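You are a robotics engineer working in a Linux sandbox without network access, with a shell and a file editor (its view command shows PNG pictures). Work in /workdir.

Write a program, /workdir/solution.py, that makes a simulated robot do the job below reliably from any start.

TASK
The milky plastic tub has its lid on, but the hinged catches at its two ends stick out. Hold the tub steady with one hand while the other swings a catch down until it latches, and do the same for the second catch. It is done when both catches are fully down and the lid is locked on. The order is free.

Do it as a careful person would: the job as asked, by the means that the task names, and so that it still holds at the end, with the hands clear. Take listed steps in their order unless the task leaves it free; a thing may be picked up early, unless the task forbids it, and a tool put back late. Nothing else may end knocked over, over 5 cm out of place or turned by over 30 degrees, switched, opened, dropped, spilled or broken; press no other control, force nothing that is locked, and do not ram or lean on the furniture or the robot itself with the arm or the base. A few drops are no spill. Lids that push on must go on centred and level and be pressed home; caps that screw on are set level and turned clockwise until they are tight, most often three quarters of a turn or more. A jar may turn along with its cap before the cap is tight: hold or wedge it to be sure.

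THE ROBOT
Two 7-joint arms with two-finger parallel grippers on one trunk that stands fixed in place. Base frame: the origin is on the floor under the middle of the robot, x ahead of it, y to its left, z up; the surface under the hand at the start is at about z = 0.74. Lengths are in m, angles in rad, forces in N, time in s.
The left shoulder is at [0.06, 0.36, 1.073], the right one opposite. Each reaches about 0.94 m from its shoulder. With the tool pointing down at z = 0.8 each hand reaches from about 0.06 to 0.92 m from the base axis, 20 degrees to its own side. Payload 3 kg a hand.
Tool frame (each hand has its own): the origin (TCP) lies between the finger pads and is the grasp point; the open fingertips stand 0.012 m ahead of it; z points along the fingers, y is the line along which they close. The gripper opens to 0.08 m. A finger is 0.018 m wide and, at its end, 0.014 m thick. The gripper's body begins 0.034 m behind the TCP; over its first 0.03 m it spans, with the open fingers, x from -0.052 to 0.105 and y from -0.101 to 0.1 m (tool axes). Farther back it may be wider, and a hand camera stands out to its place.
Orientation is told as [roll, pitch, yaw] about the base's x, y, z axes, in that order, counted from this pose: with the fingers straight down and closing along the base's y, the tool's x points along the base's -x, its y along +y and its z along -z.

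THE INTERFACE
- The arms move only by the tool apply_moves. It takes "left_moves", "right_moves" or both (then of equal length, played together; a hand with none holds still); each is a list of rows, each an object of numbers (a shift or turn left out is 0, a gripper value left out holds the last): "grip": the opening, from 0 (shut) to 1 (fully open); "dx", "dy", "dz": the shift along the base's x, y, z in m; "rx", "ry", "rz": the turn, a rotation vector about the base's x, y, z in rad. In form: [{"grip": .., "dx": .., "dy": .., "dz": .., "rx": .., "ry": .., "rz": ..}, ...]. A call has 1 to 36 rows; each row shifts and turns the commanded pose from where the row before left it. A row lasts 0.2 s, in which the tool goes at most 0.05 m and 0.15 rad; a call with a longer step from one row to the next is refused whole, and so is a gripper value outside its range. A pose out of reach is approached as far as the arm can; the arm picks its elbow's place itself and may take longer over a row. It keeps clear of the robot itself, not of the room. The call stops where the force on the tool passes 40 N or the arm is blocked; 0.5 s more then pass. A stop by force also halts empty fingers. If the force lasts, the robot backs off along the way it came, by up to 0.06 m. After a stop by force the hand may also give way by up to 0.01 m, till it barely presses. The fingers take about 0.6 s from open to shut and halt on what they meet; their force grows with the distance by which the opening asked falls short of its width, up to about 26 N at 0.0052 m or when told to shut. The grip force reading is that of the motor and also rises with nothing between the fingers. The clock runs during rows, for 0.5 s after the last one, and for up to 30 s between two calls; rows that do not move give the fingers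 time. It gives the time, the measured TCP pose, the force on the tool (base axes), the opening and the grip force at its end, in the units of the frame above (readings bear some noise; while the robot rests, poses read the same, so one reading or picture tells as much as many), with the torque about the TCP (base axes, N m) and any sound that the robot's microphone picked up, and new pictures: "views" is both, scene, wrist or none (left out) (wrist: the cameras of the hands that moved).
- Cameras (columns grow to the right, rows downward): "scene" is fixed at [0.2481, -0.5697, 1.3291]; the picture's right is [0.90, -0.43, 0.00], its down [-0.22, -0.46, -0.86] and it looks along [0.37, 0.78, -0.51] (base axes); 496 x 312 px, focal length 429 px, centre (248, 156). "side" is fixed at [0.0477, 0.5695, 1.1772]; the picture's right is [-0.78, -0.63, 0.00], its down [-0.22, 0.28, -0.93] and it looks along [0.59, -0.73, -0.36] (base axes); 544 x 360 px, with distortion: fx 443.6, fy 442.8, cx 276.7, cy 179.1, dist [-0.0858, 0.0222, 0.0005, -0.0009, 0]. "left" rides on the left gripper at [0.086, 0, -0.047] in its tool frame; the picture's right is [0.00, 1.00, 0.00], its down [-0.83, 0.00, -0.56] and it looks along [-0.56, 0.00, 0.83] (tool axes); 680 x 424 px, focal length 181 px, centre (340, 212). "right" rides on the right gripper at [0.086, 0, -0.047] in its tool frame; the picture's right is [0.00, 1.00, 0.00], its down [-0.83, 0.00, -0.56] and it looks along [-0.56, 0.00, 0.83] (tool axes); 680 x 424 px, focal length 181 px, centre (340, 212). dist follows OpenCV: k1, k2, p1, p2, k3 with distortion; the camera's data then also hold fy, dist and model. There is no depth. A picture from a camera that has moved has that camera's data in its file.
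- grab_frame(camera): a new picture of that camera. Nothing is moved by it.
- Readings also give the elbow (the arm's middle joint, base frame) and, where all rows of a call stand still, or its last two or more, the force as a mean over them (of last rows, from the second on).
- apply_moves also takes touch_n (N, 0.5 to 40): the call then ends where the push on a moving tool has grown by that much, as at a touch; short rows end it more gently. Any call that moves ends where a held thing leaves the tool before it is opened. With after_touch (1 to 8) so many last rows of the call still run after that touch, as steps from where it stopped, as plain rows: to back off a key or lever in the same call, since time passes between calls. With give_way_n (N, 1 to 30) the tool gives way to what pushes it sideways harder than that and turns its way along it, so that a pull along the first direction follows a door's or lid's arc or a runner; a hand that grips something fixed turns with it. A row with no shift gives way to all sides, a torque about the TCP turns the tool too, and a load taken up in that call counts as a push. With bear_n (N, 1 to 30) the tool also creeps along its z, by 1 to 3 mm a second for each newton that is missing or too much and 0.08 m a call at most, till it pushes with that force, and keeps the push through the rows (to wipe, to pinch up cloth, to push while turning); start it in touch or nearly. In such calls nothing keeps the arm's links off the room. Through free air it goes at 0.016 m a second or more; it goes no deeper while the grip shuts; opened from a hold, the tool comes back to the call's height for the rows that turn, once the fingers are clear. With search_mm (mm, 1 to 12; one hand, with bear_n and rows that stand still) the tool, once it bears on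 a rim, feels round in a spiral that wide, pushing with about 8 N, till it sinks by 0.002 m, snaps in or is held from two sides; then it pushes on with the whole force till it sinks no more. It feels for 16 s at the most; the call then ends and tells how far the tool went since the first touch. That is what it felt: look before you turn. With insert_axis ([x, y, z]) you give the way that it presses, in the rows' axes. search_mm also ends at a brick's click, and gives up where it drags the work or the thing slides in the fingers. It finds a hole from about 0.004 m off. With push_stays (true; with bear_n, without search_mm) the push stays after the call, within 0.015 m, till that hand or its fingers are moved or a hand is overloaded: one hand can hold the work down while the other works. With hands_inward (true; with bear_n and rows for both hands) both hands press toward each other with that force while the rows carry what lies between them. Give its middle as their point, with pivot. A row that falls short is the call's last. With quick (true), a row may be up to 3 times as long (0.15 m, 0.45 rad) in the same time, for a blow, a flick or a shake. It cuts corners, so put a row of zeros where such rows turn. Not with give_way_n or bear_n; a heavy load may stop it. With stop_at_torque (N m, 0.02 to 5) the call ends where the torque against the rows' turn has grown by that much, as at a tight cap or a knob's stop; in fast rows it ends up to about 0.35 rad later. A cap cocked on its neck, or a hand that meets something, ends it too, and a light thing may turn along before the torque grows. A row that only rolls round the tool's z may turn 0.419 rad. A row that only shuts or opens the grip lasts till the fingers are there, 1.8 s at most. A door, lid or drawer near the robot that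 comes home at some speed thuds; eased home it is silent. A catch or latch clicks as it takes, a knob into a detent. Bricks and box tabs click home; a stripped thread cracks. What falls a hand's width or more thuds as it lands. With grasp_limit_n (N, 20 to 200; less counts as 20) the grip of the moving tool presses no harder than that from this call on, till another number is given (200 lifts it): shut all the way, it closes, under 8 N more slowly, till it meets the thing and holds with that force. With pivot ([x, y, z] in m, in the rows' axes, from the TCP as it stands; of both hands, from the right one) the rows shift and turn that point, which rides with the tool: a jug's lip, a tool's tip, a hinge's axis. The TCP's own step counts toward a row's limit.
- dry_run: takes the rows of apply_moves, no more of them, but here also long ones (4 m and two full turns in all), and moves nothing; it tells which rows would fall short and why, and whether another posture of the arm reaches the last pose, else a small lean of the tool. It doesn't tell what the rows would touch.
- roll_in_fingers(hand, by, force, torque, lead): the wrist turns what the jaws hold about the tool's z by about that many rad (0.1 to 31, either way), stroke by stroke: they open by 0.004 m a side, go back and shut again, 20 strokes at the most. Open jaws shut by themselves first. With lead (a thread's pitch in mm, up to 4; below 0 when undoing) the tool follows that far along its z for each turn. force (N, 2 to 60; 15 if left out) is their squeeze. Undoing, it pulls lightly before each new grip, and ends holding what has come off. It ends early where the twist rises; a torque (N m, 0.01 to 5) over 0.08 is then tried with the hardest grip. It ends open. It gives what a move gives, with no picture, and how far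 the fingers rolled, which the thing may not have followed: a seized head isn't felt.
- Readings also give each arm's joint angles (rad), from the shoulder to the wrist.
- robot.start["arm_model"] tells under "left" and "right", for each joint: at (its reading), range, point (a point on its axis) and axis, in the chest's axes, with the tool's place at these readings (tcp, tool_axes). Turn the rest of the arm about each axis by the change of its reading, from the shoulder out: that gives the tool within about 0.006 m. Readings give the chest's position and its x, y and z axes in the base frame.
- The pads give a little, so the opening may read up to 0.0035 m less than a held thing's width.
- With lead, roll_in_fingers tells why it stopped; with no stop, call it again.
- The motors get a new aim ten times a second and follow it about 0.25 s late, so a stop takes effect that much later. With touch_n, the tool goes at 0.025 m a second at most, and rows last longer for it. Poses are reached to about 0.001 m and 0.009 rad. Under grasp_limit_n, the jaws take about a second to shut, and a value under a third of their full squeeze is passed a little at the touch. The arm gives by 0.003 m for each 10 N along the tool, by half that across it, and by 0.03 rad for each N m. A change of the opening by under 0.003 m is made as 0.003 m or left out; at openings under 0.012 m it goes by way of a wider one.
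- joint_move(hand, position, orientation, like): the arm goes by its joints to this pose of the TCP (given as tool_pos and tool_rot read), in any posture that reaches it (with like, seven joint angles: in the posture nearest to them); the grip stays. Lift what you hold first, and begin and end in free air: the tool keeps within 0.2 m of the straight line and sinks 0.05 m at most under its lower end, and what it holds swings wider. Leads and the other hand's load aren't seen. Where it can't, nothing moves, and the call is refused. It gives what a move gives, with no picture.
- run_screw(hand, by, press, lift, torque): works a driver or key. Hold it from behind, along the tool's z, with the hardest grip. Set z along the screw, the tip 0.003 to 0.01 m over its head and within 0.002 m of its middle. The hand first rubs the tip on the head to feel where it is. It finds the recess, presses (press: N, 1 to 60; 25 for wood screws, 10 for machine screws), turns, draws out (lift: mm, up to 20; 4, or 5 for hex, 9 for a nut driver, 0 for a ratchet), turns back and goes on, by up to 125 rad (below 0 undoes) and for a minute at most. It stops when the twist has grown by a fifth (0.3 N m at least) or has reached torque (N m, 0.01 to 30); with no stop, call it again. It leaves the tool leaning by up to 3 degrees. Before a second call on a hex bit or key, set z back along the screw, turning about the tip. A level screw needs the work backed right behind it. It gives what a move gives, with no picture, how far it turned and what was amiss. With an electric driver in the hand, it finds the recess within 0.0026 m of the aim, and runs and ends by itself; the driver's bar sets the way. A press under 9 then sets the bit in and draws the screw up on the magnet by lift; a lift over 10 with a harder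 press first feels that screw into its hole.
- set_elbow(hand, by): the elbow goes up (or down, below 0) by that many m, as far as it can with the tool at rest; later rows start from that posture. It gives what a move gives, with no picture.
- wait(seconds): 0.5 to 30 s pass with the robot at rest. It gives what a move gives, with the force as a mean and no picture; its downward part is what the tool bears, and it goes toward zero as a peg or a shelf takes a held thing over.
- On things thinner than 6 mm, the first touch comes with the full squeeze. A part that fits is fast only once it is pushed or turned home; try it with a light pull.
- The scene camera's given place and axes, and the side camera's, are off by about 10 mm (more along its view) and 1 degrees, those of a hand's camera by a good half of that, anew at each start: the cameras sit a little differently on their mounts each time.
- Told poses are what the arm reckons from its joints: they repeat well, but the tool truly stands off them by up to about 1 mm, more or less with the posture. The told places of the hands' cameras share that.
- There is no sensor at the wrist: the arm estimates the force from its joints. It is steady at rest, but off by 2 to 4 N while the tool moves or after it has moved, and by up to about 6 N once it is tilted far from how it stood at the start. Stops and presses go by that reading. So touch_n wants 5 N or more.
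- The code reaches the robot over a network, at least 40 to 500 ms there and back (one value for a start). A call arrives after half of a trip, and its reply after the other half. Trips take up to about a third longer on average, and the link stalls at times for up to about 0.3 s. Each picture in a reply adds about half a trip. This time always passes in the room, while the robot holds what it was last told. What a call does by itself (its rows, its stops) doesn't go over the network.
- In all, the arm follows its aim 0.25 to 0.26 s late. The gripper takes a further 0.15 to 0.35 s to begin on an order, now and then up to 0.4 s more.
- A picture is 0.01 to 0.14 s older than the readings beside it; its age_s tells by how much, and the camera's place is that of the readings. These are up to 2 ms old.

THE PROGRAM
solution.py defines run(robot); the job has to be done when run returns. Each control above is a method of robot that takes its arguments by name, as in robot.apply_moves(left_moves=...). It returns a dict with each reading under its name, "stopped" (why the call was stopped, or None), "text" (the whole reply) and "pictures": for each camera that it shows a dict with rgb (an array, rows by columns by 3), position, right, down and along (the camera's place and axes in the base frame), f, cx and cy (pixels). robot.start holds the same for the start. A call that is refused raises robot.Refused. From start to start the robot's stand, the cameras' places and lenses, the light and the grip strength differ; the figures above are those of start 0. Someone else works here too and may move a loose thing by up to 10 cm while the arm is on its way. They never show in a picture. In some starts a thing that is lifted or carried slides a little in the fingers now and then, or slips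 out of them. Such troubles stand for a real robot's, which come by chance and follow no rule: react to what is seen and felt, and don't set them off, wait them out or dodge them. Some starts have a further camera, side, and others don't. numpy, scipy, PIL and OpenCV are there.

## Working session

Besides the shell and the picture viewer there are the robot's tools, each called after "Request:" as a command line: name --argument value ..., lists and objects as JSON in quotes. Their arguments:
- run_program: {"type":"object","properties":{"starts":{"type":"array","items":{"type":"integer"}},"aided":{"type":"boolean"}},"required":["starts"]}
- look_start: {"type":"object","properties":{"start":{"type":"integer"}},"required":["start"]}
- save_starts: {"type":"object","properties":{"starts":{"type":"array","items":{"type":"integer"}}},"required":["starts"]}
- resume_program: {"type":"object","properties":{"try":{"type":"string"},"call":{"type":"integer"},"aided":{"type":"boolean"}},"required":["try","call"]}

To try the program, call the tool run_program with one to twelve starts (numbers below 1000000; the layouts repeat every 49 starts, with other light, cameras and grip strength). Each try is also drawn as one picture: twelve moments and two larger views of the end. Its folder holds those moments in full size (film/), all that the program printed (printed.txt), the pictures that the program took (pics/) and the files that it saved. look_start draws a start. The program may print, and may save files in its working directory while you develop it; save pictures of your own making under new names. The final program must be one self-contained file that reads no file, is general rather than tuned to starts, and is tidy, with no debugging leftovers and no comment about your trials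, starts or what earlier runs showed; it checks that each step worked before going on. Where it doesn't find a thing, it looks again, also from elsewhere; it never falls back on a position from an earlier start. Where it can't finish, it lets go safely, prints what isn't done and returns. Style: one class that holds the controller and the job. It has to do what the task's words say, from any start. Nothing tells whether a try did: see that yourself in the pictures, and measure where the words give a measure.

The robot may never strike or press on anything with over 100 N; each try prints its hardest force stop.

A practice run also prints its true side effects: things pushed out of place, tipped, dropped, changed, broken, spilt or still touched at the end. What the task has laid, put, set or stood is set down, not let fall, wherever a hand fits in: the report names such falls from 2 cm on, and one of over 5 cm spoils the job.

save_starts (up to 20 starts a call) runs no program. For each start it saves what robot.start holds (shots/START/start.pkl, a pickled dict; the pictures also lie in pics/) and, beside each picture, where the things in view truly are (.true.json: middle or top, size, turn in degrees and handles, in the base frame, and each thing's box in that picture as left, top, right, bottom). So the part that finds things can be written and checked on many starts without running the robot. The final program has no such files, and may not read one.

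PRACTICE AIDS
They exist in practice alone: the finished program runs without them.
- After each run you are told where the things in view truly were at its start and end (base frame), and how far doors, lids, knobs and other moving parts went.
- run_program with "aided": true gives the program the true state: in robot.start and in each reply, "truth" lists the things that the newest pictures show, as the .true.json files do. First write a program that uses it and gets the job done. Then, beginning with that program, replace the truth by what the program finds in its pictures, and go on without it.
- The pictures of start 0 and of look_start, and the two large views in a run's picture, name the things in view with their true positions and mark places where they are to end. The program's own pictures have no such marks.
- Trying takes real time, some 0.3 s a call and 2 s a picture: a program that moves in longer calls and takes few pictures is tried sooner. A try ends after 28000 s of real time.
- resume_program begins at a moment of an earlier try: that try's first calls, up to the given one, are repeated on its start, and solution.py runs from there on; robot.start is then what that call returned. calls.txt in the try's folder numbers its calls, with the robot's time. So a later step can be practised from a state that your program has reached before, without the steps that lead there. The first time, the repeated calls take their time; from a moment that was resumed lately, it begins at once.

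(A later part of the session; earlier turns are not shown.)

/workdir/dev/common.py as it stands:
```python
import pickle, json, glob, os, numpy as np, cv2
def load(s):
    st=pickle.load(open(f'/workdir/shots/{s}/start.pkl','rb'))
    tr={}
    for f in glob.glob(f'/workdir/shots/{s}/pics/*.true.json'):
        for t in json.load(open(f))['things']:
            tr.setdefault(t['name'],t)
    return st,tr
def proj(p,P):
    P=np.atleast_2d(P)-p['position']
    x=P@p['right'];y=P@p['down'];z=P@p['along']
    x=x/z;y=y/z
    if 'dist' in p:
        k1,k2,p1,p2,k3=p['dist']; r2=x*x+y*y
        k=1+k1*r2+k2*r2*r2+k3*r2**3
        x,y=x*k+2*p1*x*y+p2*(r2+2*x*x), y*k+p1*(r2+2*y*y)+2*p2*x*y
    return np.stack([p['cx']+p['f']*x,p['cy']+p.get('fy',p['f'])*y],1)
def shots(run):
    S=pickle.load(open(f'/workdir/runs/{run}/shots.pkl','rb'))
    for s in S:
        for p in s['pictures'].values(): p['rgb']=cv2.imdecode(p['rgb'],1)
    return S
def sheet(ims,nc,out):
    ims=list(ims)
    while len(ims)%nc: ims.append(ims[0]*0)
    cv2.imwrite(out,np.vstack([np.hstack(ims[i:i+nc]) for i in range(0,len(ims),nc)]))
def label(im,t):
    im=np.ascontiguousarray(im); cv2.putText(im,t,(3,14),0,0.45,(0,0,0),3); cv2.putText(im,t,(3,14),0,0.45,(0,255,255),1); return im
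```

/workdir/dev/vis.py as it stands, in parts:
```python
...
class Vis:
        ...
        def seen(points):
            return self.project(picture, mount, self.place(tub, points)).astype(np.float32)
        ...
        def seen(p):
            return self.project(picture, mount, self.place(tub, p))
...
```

```bash
cd /workdir; cat > dev/final.py <<'E'
"""Latch both catches of the milky tub.

The hand cameras find the tub by its outline. One hand presses on the lid while the other swings
the catch at its own end down and pushes it home; then the hands change roles. A catch counts as
latched when it has clicked (or borne a firm push) and is seen from above to lie flat.

Tub frame: the origin is the middle of the lid's top, x runs across the tub, y toward the left
hand's end and z up. A tub pose is [x, y, z, yaw] in the base frame.
"""

import cv2
import numpy as np
from scipy.optimize import least_squares
from scipy.spatial.transform import Rotation


class TubLatcher:
    END = {"left": 1, "right": -1}
    OTHER = {"left": "right", "right": "left"}

    # The tub. Outlines are (half width, half length, corner radius, height).
    LID = (0.0454, 0.0656, 0.0176, -0.0045)
    FOOT = (0.0384, 0.0582, 0.012, -0.032)
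    CATCH_HALF_WIDTH = 0.028
    CATCH_OUT = 0.082               # reach of a raised catch from the tub's middle
    CATCH_DOWN = 0.071              # a catch that reaches less far than this lies flat

    # The robot.
    TABLE_Z = 0.74
    FINGERS_DOWN = Rotation.from_matrix(np.diag([-1.0, 1.0, -1.0]))
    FINGERTIP = 0.012
    PUSHING_EDGE = np.array([-0.009, 0.0, 0.012])     # fingertip edge away from the camera
    TURNING_GAP = 0.26              # between the hands while they turn about the vertical
    MOUNT_SPREAD = np.array([0.004, 0.004, 0.008, 0.008, 0.008, 0.008])   # camera shift and turn
    VIEWPOINTS = ((0.55, 0.0), (0.42, 0.0), (0.70, 0.0), (0.55, 0.2), (0.55, -0.2))

    # The job. The swing is the pushing edge's way: (out from the tub's middle, above the lid).
    HOLD_OUT = 0.03
    HOLD_FORCE = 15.0
    FIRM_PUSH = 8.0
    LEAN = 0.12
    SWING = ((0.074, 0.013), (0.074, 0.009), (0.074, 0.005), (0.074, 0.001), (0.074, -0.003),
             (0.0735, -0.007), (0.072, -0.010), (0.070, -0.011), (0.068, -0.011),
             (0.0665, -0.011), (0.0655, -0.011))
    SWINGS_PER_CATCH = 3
    ROUNDS = 12

    def __init__(self, robot):
        self.robot = robot
        self.reading = robot.start
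        self.clicks = 0
        self.mounts = {hand: np.zeros(6) for hand in self.END}
        self.stays = []             # each place where the tub has stood, with its sightings
        self.in_sight = {}
        self.latched = {hand: False for hand in self.END}
        self.swings = {hand: 0 for hand in self.END}

    # ---------------------------------------------------------------- the job

    def run(self):
        self.locate(self.reading["pictures"])
        self.work()
        try:
            self.clear_hands()
        except (RuntimeError, self.robot.Refused) as trouble:
            print(f"The hands could not be moved well clear: {trouble}")
        undone = [hand for hand in self.END if not self.latched[hand]]
        if undone:
            print(f"Not done: not confirmed latched: the {' and the '.join(undone)} catch.")
        else:
            print("Done: both catches are down and the lid is locked on.")

    def work(self):
        """Inspect and latch in turn; after any trouble, start over from a fresh approach."""
        in_place = False
        for _ in range(self.ROUNDS):
            try:
                if not in_place:
                    self.approach()
                    in_place = True
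                self.inspect()
                due = [hand for hand in self.END
                       if not self.latched[hand] and self.swings[hand] < self.SWINGS_PER_CATCH]
                if not due:
                    return
                self.latch(min(due, key=self.swings.get))
            except (RuntimeError, self.robot.Refused) as trouble:
                print(f"Setback: {trouble}")
                in_place = False
                if not self.stays and not self.in_sight:
                    return

    def approach(self):
        """Look from beside the tub, then turn the hands to face each other along it.

        Seeing the tub before and after that quarter turn shows how the cameras sit on the hands.
        """
        self.clear_hands()
        if not self.in_sight:
            self.search()
        self.visit(lambda: {hand: (self.spot(hand, 0.13, 0.13, 0.06), self.attitude(self.tub[3]), 1.0)
                            for hand in self.END})
        self.go({hand: (self.spot(hand, 0.13, 0.13), self.facing(hand), 1.0) for hand in self.END})

    def search(self):
        for x, y in self.VIEWPOINTS:
            reply = self.go({hand: ([x, y + 0.14 * end, self.TABLE_Z + 0.24], self.attitude(0.0), 1.0)
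                             for hand, end in self.END.items()}, views="wrist")
            if self.locate(reply["pictures"]):
                return
        raise RuntimeError("the tub was not found")

    def inspect(self):
        """Look straight down on each catch; one that sticks out is not latched."""
        for hand, other in self.OTHER.items():
            self.visit(lambda: {hand: (self.spot(hand, -0.015, 0.09), self.facing(hand), 1.0),
                                other: (self.spot(other, 0.13, 0.13), self.facing(other), 1.0)},
                       needs=hand)
            reach = self.catch_reach(self.in_sight[hand])
            print(f"The {hand} catch reaches {1000 * (reach - self.LID[1]):.0f} mm beyond the lid.")
            if reach > self.CATCH_DOWN:
                self.latched[hand] = False

    def latch(self, worker):
        holder = self.OTHER[worker]
        self.visit(lambda: {holder: (self.spot(holder, self.HOLD_OUT, 0.05), self.facing(holder), 0.5),
                            worker: (self.spot(worker, 0.085, 0.07), self.facing(worker, self.LEAN), 1.0)},
                   needs=worker, cameras=[worker])
        try:
            self.hold(holder)
            self.swing(worker)
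        finally:
            self.lift(holder)

    def hold(self, holder):
        """Set the fingertips down on the lid, leave them pressing, and check where they stand."""
        target = self.spot(holder, self.HOLD_OUT, self.FINGERTIP)
        self.go({holder: (target + [0, 0, 0.02], self.facing(holder), None)}, step=0.01)
        rows = self.rows_along(holder, np.linspace(self.position(holder), target - [0, 0, 0.014], 18)[1:])
        if not self.apply({holder: rows}, touch_n=7.0)["stopped"]:
            raise RuntimeError("the holding hand felt no lid")
        self.apply({holder: [{}] * 6}, bear_n=self.HOLD_FORCE, push_stays=True)
        if abs(self.position(holder)[2] - target[2]) > 0.014:
            raise RuntimeError("the holding hand does not stand at the lid's height")
        pictures = self.robot.grab_frame(camera=self.OTHER[holder])["pictures"]
        if not self.locate(pictures, felt_z=self.position(holder)[2] - self.FINGERTIP):
            raise RuntimeError("the tub is not seen under the holding hand")
        if np.linalg.norm(self.position(holder) - self.spot(holder, self.HOLD_OUT, self.FINGERTIP)) > 0.01:
            raise RuntimeError("the tub is no longer centred under the holding hand")

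    def swing(self, worker):
        """With shut fingers, press the catch down along its arc and in against the tub."""
        attitude = self.facing(worker, self.LEAN)
        way = [self.spot(worker, out, up) - attitude.apply(self.PUSHING_EDGE) for out, up in self.SWING]
        outward = self.spot(worker, 1.0, 0.0) - self.tub[:3]
        self.go({worker: (way[0], attitude, 0.0)}, step=0.01)
        self.apply({worker: [{"grip": 0.0}]})
        if self.reading[f"{worker}_finger_gap"] > 0.005:
            raise RuntimeError("the working hand's fingers did not shut")
        if self.force(self.OTHER[worker])[2] < self.HOLD_FORCE / 2:
            raise RuntimeError("the holding hand no longer presses on the lid")

        self.swings[worker] += 1
        clicks, idle = self.clicks, self.force(worker)
        firm = False
        try:
            self.apply({worker: self.rows_along(worker, way[1:]) + [{}] * 2}, touch_n=14.0)
            for _ in range(6):
                if self.clicks > clicks or self.position(worker)[2] > way[-1][2] + 0.004:
                    break
                firm = (self.force(worker) - idle) @ outward > self.FIRM_PUSH
                if firm:
                    break
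                self.apply({worker: [self.row(-0.0015 * outward), {}, {}]})
        finally:
            self.apply({worker: [self.row(0.006 * outward)] * 2})
            self.lift(worker)
        clicked = self.clicks > clicks
        self.latched[worker] = bool(clicked or firm)
        print(f"The {worker} catch was swung down {'and clicked' if clicked else 'but did not click'}.")

    def visit(self, goals, needs=None, cameras=END):
        """Go to a place set relative to the tub and look; follow the tub if it stands elsewhere."""
        for _ in range(4):
            aimed_at = self.tub.copy()
            pictures = self.go(goals(), views="wrist")["pictures"]
            if not self.locate({hand: pictures[hand] for hand in cameras if hand in pictures}):
                raise RuntimeError("the tub is out of sight")
            if self.same_pose(self.tub, aimed_at, 0.012, 0.07) and needs in (None, *self.in_sight):
                return
        raise RuntimeError("no steady view of the tub")

    # ---------------------------------------------------------------- moving

    @property
    def tub(self):
        return self.stays[-1]["pose"]

    def spot(self, hand, out, up, across=0.0):
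        """The point that lies so far out toward this hand's end of the tub and so high above the lid."""
        return self.place(self.tub, [across, self.END[hand] * out, up])

    def attitude(self, yaw, lean=0.0):
        """Fingers down, turned by yaw, with the hand leaning toward its camera."""
        return Rotation.from_euler("yz", [-lean, yaw]) * self.FINGERS_DOWN

    def facing(self, hand, lean=0.0):
        """Fingers closing across the tub, camera outward: so both hands fit over it at once."""
        return self.attitude(self.tub[3] - self.END[hand] * np.pi / 2, lean)

    def position(self, hand):
        return np.array(self.reading[f"{hand}_tool_pos"])

    def rotation(self, hand):
        return Rotation.from_euler("xyz", self.reading[f"{hand}_tool_rot"]) * self.FINGERS_DOWN

    def force(self, hand):
        return np.array(self.reading[f"{hand}_force"])

    @staticmethod
    def row(shift, turn=(0.0, 0.0, 0.0), grip=None):
        row = dict(zip(("dx", "dy", "dz", "rx", "ry", "rz"), map(float, (*shift, *turn))))
        return row if grip is None else {**row, "grip": grip}

    def rows_along(self, hand, points):
        return [self.row(shift) for shift in np.diff([self.position(hand), *points], axis=0)]

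    def apply(self, rows, **options):
        self.reading = self.robot.apply_moves(**{f"{hand}_moves": rows[hand] for hand in rows}, **options)
        self.clicks += "click" in str(self.reading.get("heard"))
        return self.reading

    def go(self, goals, step=0.03, **options):
        """Move straight through free air to {hand: (position, attitude, grip)} and check arrival."""
        legs = {hand: (point - self.position(hand), (attitude * self.rotation(hand).inv()).as_rotvec(), grip)
                for hand, (point, attitude, grip) in goals.items()}
        count = 1 + int(max(max(np.linalg.norm(shift) / step, np.linalg.norm(turn) / 0.12)
                            for shift, turn, _ in legs.values()))
        reply = self.apply({hand: [self.row(shift / count, turn / count, grip)] * count + [{}]
                            for hand, (shift, turn, grip) in legs.items()}, **options)
        if reply["stopped"]:
            raise RuntimeError(f"a move was stopped ({reply['stopped']})")
        for hand, (point, _, _) in goals.items():
            if np.linalg.norm(self.position(hand) - point) > 0.015:
                raise RuntimeError(f"the {hand} hand fell short")
        return reply

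    def lift(self, hand):
        """Straight up, until the fingers are clear of the tub."""
        rise = max(self.tub[2] + 0.07 - self.position(hand)[2], 0.0)
        self.apply({hand: [self.row([0.0, 0.0, rise / 5])] * 5})

    def clear_hands(self):
        """Raise both hands and part them far enough to turn."""
        apart = (self.position("left") - self.position("right")) * [1, 1, 0]
        gap = np.linalg.norm(apart)
        goals = {}
        for hand, end in self.END.items():
            point = self.position(hand) + end * apart / gap * max(self.TURNING_GAP - gap, 0.0) / 2
            point[2] = max(point[2], self.TABLE_Z + 0.19)
            goals[hand] = (point, self.rotation(hand), 1.0)
        self.go(goals)

    # ---------------------------------------------------------------- placing the tub

    def locate(self, pictures, felt_z=None):
        """Update the tub's pose and the cameras' mounts from new pictures; False if it is not seen."""
        self.in_sight = {}
        guess = self.tub if self.stays else None
        found = []
        for hand in self.END:
            sighting = self.find(hand, pictures[hand], guess) if hand in pictures else None
            if sighting:
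                found.append(sighting)
                guess = sighting["pose"]
        if not found:
            return False
        best = max(found, key=lambda sighting: sighting["support"])
        stay = {"pose": best["pose"], "felt_z": felt_z,
                "sightings": [s for s in found if self.same_pose(s["pose"], best["pose"], 0.03, 0.15)]}
        self.stays.append(stay)
        self.adjust()
        if not stay["sightings"]:
            return False
        self.in_sight = {sighting["hand"]: sighting for sighting in stay["sightings"]}
        if len(self.stays) > 1 and self.same_pose(self.tub, self.stays[-2]["pose"], 0.004, 0.025):
            earlier = self.stays.pop(-2)
            stay["sightings"] += earlier["sightings"]
            stay["felt_z"] = felt_z or earlier["felt_z"]
            self.adjust()
        return True

    @staticmethod
    def same_pose(a, b, shift, turn):
        return np.linalg.norm(a[:2] - b[:2]) < shift and abs(a[3] - b[3]) < turn

    def adjust(self):
        """Fit the mounts and the tub's poses to all sightings, dropping any that disagree."""
        def unpack(values):
            return dict(zip(self.END, values[:12].reshape(2, 6))), values[12:].reshape(-1, 4)

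        def misfits(values):
            mounts, poses = unpack(values)
            return [(stay, index, self.misfit(sighting, mounts[sighting["hand"]], pose))
                    for stay, pose in zip(self.stays, poses)
                    for index, sighting in enumerate(stay["sightings"])]

        def residuals(values):
            mounts, poses = unpack(values)
            heights = [(pose[2] - stay["felt_z"]) / 0.0005 if stay["felt_z"]
                       else (pose[2] + self.FOOT[3] - self.TABLE_Z) / 0.004
                       for stay, pose in zip(self.stays, poses)]
            return np.concatenate([heights, *(mount / self.MOUNT_SPREAD for mount in mounts.values()),
                                   *(pixels / 2 for _, _, pixels in misfits(values))])

        while self.stays:
            start = np.concatenate([*self.mounts.values(), *(stay["pose"] for stay in self.stays)])
            values = least_squares(residuals, start, x_scale=0.005, max_nfev=25).x
            stay, index, pixels = max(misfits(values), key=lambda entry: np.mean(entry[2] ** 2))
            if np.sqrt(np.mean(pixels ** 2)) < 2.0:
                self.mounts, poses = unpack(values)
                for stay, pose in zip(self.stays, poses):
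                    stay["pose"] = pose
                return
            del stay["sightings"][index]
            self.stays = [stay for stay in self.stays if stay["sightings"]]

    # ---------------------------------------------------------------- seeing

    def find(self, hand, picture, guess):
        """Trace the tub where it is expected, or else at the likeliest places in the picture."""
        view = self.view(picture)
        if guess is not None:
            sighting = self.trace(hand, view, guess)
            if sighting:
                return sighting
        for pose in self.candidates(hand, view):
            if guess is not None:
                pose[3] += np.pi * np.round((guess[3] - pose[3]) / np.pi)
            sighting = self.trace(hand, view, pose)
            if sighting:
                return sighting
        return None

    @staticmethod
    def view(picture):
        """A picture's camera data and its milkiness: high where pale and grey, low where coloured."""
        rgb = picture["rgb"].astype(np.float32)
        milk = cv2.GaussianBlur(2 * rgb.min(axis=2) - rgb.max(axis=2), (0, 0), 0.6)
        lens = np.array([[picture["f"], 0, picture["cx"]],
                         [0, picture.get("fy", picture["f"]), picture["cy"]], [0, 0, 1]])
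        if picture.get("dist") is not None:
            milk = cv2.undistort(milk, lens, np.array(picture["dist"], float))
        return {"milk": milk, "lens": lens, "position": np.array(picture["position"]),
                "axes": np.array([picture["right"], picture["down"], picture["along"]])}

    @staticmethod
    def place(pose, points):
        """From the tub frame to the base frame."""
        cos, sin = np.cos(pose[3]), np.sin(pose[3])
        return np.asarray(points) @ np.array([[cos, sin, 0], [-sin, cos, 0], [0, 0, 1]]) + pose[:3]

    @staticmethod
    def project(view, mount, points):
        """From the base frame to pixels, for a camera that sits off its told place by mount."""
        local = ((points - view["position"]) @ view["axes"].T - mount[:3]) @ cv2.Rodrigues(mount[3:])[0]
        return (local @ view["lens"].T)[..., :2] / np.maximum(local[..., 2:], 1e-4)

    @staticmethod
    def sample(view, pixels, outside=np.nan):
        pixels = np.clip(pixels, -1e4, 1e4).astype(np.float32)
        return cv2.remap(view["milk"], pixels[..., 0], pixels[..., 1], cv2.INTER_LINEAR,
                         borderValue=float(outside))

    @staticmethod
    def outline(half_width, half_length, radius, height):
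        """Points round a rounded rectangle in the tub frame, and their outward normals."""
        turns = np.radians(np.arange(7.5, 90, 15))
        arc = np.c_[np.cos(turns), np.sin(turns)]
        core = np.array([half_width, half_length]) - radius
        side = np.c_[np.full(10, half_width), (np.arange(10) + 0.5) / 10 * core[1]]
        end = np.c_[(5.5 - np.arange(6)) / 6 * core[0], np.full(6, half_length)]
        quarter = np.r_[side, core + radius * arc, end], np.r_[[[1, 0]] * 10, arc, [[0, 1]] * 6]
        points, normals = (np.vstack([(part * [x, y])[::x * y] for x, y in ((1, 1), (-1, 1), (-1, -1), (1, -1))])
                           for part in quarter)
        return np.c_[points, np.full(len(points), height)], np.c_[normals, np.zeros(len(points))]

    def candidates(self, hand, view, count=4, cell=0.003, half=32):
        """Poses at which a lid-shaped patch is much milkier than its surroundings, best first."""
        span = np.arange(-0.5, 0.5, cell)
        x, y = np.meshgrid(view["position"][0] + span, view["position"][1] + span)
        z = self.TABLE_Z - self.FOOT[3]
        pixels = self.project(view, self.mounts[hand], np.dstack([x, y, np.full_like(x, z)]))
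        plan = self.sample(view, pixels, np.percentile(view["milk"], 15))
        yaws = np.radians(np.arange(-90, 90, 7.5))
        scores = []
        for yaw in yaws:
            rim = self.place(np.array([0, 0, 0, yaw]), self.outline(*self.LID)[0])[:, :2] / cell + half
            inner = cv2.fillConvexPoly(np.zeros((2 * half + 1,) * 2, np.float32), rim.round().astype(np.int32), 1)
            outer = cv2.dilate(inner, cv2.getStructuringElement(cv2.MORPH_ELLIPSE, (15, 15))) - inner
            scores.append(cv2.matchTemplate(plan, inner / inner.sum() - outer / outer.sum(), cv2.TM_CCORR))
        best, best_yaw = np.max(scores, axis=0), yaws[np.argmax(scores, axis=0)]
        for _ in range(count):
            row, col = np.unravel_index(best.argmax(), best.shape)
            yield np.array([x[row + half, col + half], y[row + half, col + half], z, best_yaw[row, col]])
            cv2.circle(best, (int(col), int(row)), 15, float(best.min()), -1)

    def silhouette(self, view, mount, pose):
        """The points of lid and foot that border on the background, wherever the catches stand."""
        (lid, lid_normals), (foot, foot_normals) = self.outline(*self.LID), self.outline(*self.FOOT)
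        points, normals = np.r_[lid, foot], np.r_[lid_normals, foot_normals]

        def clear_of(solid, probes):
            solid, probes = (self.project(view, mount, self.place(pose, p)) for p in (solid, probes))
            hull = cv2.convexHull(solid.astype(np.float32))
            return np.array([cv2.pointPolygonTest(hull, (u, v), False) < 0 for u, v in probes.tolist()])

        solids = [lid, np.r_[lid * [0.93, 0.98, 1], foot]]
        for end in self.END.values():
            solids.append([[side * self.CATCH_HALF_WIDTH, end * out, up] for side in (1, -1)
                           for out, up in ((0.06, 0.004), (self.CATCH_OUT, 0.004), (0.068, -0.018))])
        keep = np.all([clear_of(solid, points + 0.0015 * normals) for solid in solids], axis=0)
        keep[len(lid):] &= clear_of(lid * 1.04, foot)
        return points[keep], normals[keep]

    def edges(self, view, mount, pose, reach):
        """Across the expected silhouette, within reach pixels, find where the milkiness drops."""
        points, normals = self.silhouette(view, mount, pose)
        at, ahead, beside = (self.project(view, mount, self.place(pose, points + 1e-4 * shift))
                             for shift in (0.0, np.cross(normals, [0, 0, 1]), normals))
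        across = (ahead - at)[:, ::-1] * [1, -1]
        across *= (np.sign(np.sum(across * (beside - at), axis=1)) / np.linalg.norm(across, axis=1))[:, None]
        steps = np.arange(-reach - 2, reach + 2.1, 0.25)
        profile = self.sample(view, at[:, None] + steps[:, None] * across[:, None])
        drop, steps = np.nan_to_num(profile[:, :-12] - profile[:, 12:]), steps[6:-6]
        peak = np.argmax(drop * (1 - 0.3 * (steps / reach) ** 2), axis=1)
        strength = drop[np.arange(len(at)), peak]
        weight = np.maximum(drop - 0.7 * strength[:, None], 0) * (np.abs(steps - steps[peak, None]) <= 2.5)
        bloom = 0.35                # pixels by which a pale thing looks wider than it is
        offset = weight @ steps / np.maximum(weight.sum(axis=1), 1e-6) - bloom
        return {"view": view, "points": points, "across": across,
                "pixels": at + offset[:, None] * across, "used": strength > 40}

    def misfit(self, edges, mount, pose):
        at = self.project(edges["view"], mount, self.place(pose, edges["points"]))
        return np.sum((at - edges["pixels"]) * edges["across"], axis=1)[edges["used"]]

    def trace(self, hand, view, guess):
        """Draw the tub's silhouette onto the picture's edges; None unless most of it fits."""
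        def unpack(values):
            return (self.mounts[hand] + values[:6] * self.MOUNT_SPREAD,
                    guess + values[6:] * [0.02, 0.02, 0.002, 0.2])

        def residuals(values, edges, reach):
            off = self.misfit(edges, *unpack(values)) * 5 / reach
            return np.r_[np.sign(off) * np.sqrt(np.log1p(off ** 2)), 0.7 * values]

        if (guess[:3] - view["position"]) @ view["axes"][2] < 0.06:
            return None
        values = np.zeros(10)
        for reach in (14, 9, 5, 3, 3):
            edges = self.edges(view, *unpack(values), reach)
            if edges["used"].sum() < 20:
                return None
            values = least_squares(residuals, values, args=(edges, reach), method="lm", max_nfev=200).x
        mount, pose = unpack(values)
        edges["used"][edges["used"]] = np.abs(self.misfit(edges, mount, pose)) < 1.0
        support = edges["used"].mean()
        if support < 0.7 or np.abs(values[:6]).max() > 4:
            return None
        return {**edges, "hand": hand, "mount": mount, "pose": pose, "support": support}

    def catch_reach(self, sighting):
        """How far from the tub's middle the milky plastic reaches at this hand's end."""
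        outs = np.arange(0.055, 0.09, 0.00025)

        def profile(acrosses):
            across, out = np.meshgrid(acrosses, self.END[sighting["hand"]] * outs)
            points = self.place(sighting["pose"], np.dstack([across, out, np.full_like(out, self.LID[3])]))
            pixels = self.project(sighting["view"], sighting["mount"], points)
            return np.median(self.sample(sighting["view"], pixels, 0.0), axis=1)

        middle = profile(np.linspace(-0.022, 0.022, 45))
        flank = np.linspace(0.033, 0.042, 10)
        background = np.median(profile(np.r_[-flank, flank])[outs > 0.07])
        plastic = middle - background > 0.35 * (np.median(middle[outs < 0.062]) - background)
        return outs[-1] if plastic.all() else outs[np.argmin(plastic)]


def run(robot):
    TubLatcher(robot).run()
E
cat > dev/t5.py <<'E'
import sys,time; sys.path.insert(0,'/workdir/dev')
from common import *
from final import *
np.set_printoptions(precision=1,suppress=True,linewidth=220)
class Fake: start={}
runs=[r for r in sorted(os.listdir('runs')) if os.path.exists(f'runs/{r}/shots.pkl')]
for r in runs:
    S=shots(r); v=TubLatcher(Fake); line=''; reach=[]; t0=time.time(); errs=[]
    for i,s in enumerate(S):
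        if s['tag'] in ('B','holding','after'): continue
        t=[t for t in s['truth'] if t['name']=='milky spares tub'][0]
        P={h:p for h,p in s['pictures'].items() if h in v.END}; felt=None
        w='right' if i<9 else 'left'
        if s['tag']=='ready': P={w:P[w]}
        if s['tag']=='held': felt=s[v.OTHER[w]+'_tool_pos'][2]-0.012
        ok=v.locate(P,felt)
        line+=f" {len(v.in_sight)}/{len(v.stays)}"
        if s['tag'] in('ready','held'): errs.append((v.tub-[*t['centre'][:2],0.772,0])[:3]*1000)
        if s['tag'].startswith('over'): reach.append(round(float(1000*v.catch_reach(v.in_sight[s['tag'][5:]])),1))
    print(r[9:],line,*errs,reach,round(time.time()-t0))
E
python3 dev/t5.py
```

```text
1  2/1 2/1 2/1 2/1 1/1 1/1 2/1 2/1 1/1 1/1 2/1 2/1 [-0.5  0.   1.8] [-0.5  0.   0.1] [-0.4  0.1  0.1] [-0.4  0.1 -0.4] [82.3, 82.3, 82.3, 67.8, 67.8, 67.8] 2
2  2/1 2/1 2/1 2/1 1/1 1/1 2/1 2/1 1/1 1/1 2/1 2/1 [ 0.6 -0.1 -0.7] [ 0.7 -0.1 -0.4] [ 0.8  0.1 -0.4] [-0.2  0.1 -0.9] [82.3, 82.0, 82.0, 67.8, 68.0, 67.8] 2
3  2/1 2/1 2/1 2/1 1/1 1/1 2/1 2/1 1/1 1/1 2/1 2/1 [-0.8 -0.1 -1.2] [-1.7  0.9 -0.3] [-1.7  0.5 -0.2] [-1.8 -0.5 -0.6] [82.0, 82.3, 82.3, 68.2, 67.8, 68.0] 2
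10  1/1 2/1 2/1 2/1 1/1 1/1 2/1 2/1 1/1 1/1 2/1 2/1 [ 0.7 -0.   0.3] [ 0.7 -0.  -0.1] [ 0.7  0.  -0.2] [-0.3 -1.  -1.1] [82.3, 82.0, 82.0, 67.8, 68.2, 67.8] 2
11  2/1 2/1 2/1 2/1 1/1 1/1 2/1 2/1 1/1 1/1 2/1 2/1 [-0.6  0.  -0.2] [-1.6  1.  -0.5] [-1.5 -0.1 -0.4] [-1.6 -0.1 -0.5] [82.3, 82.3, 82.3, 67.8, 67.8, 67.8] 2
12  2/1 2/1 2/1 2/1 1/1 1/1 2/1 2/1 1/1 1/1 2/1 2/1 [-0.2 -0.1 -0.6] [-1.2  0.9 -0.7] [-1.1  0.8 -0.7] [-1.  -0.2 -0.6] [82.3, 82.3, 82.3, 67.8, 67.8, 67.8] 2
13  0/0 2/1 2/1 2/1 1/1 1/1 2/1 2/1 1/1 1/1 2/1 2/1 [ 0.8 -0.3  1.6] [-0.2  0.8 -0.6] [-0.1  0.5 -0.6] [-0.1  0.5 -0.4] [82.0, 82.3, 82.3, 67.8, 67.8, 67.8] 2
4  2/1 2/1 2/1 2/1 1/1 1/1 2/1 2/1 1/1 1/1 2/1 2/1 [ 0.5  0.1 -2.5] [ 0.6  0.  -0.4] [ 0.7  0.1 -0.4] [ 0.6  0.1 -0.4] [82.0, 82.0, 82.0, 68.2, 68.0, 68.2] 2
5  2/1 2/1 2/1 2/1 1/1 1/1 2/1 2/1 1/1 1/1 2/1 2/1 [-0.4 -0.   0.4] [-0.4 -0.  -0.5] [-0.3 -0.1 -0.5] [-1.3 -0.1 -0.3] [81.8, 82.0, 82.0, 68.2, 68.0, 68.2] 2
6  1/1 2/1 2/1 2/1 1/1 1/1 2/1 2/1 1/1 1/1 2/1 2/1 [-1.   0.1 -1.5] [-2.   1.1 -1. ] [-1.8  0.9 -0.9] [-1.8 -0.1 -0.8] [82.3, 82.3, 82.3, 67.8, 68.0, 67.8] 2
7  1/1 2/1 2/1 2/1 1/1 1/1 2/1 2/1 1/1 1/1 2/1 2/1 [ 0.4 -0.7  1.1] [ 0.3 -0.7 -0.3] [ 0.6 -0.6 -0.3] [-0.4 -0.7 -0.6] [82.0, 82.3, 82.3, 68.0, 67.8, 68.0] 2
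8  2/1 2/1 2/1 2/1 1/1 1/1 2/1 2/1 1/1 1/1 2/1 2/1 [-1.  -0.1 -0.5] [-0.9 -0.2 -0.8] [-0.8 -0.1 -0.9] [-1.8 -0.2 -0.4] [82.0, 82.0, 82.0, 68.0, 68.0, 68.2] 2
9  2/1 2/1 2/1 2/1 1/1 1/1 2/1 2/1 1/1 1/1 2/1 2/1 [ 1.  -0.1  0.9] [0.  0.9 0.2] [0.2 0.8 0.1] [ 0.2 -0.2 -0.7] [82.0, 82.0, 82.0, 68.0, 68.0, 68.0] 2
```

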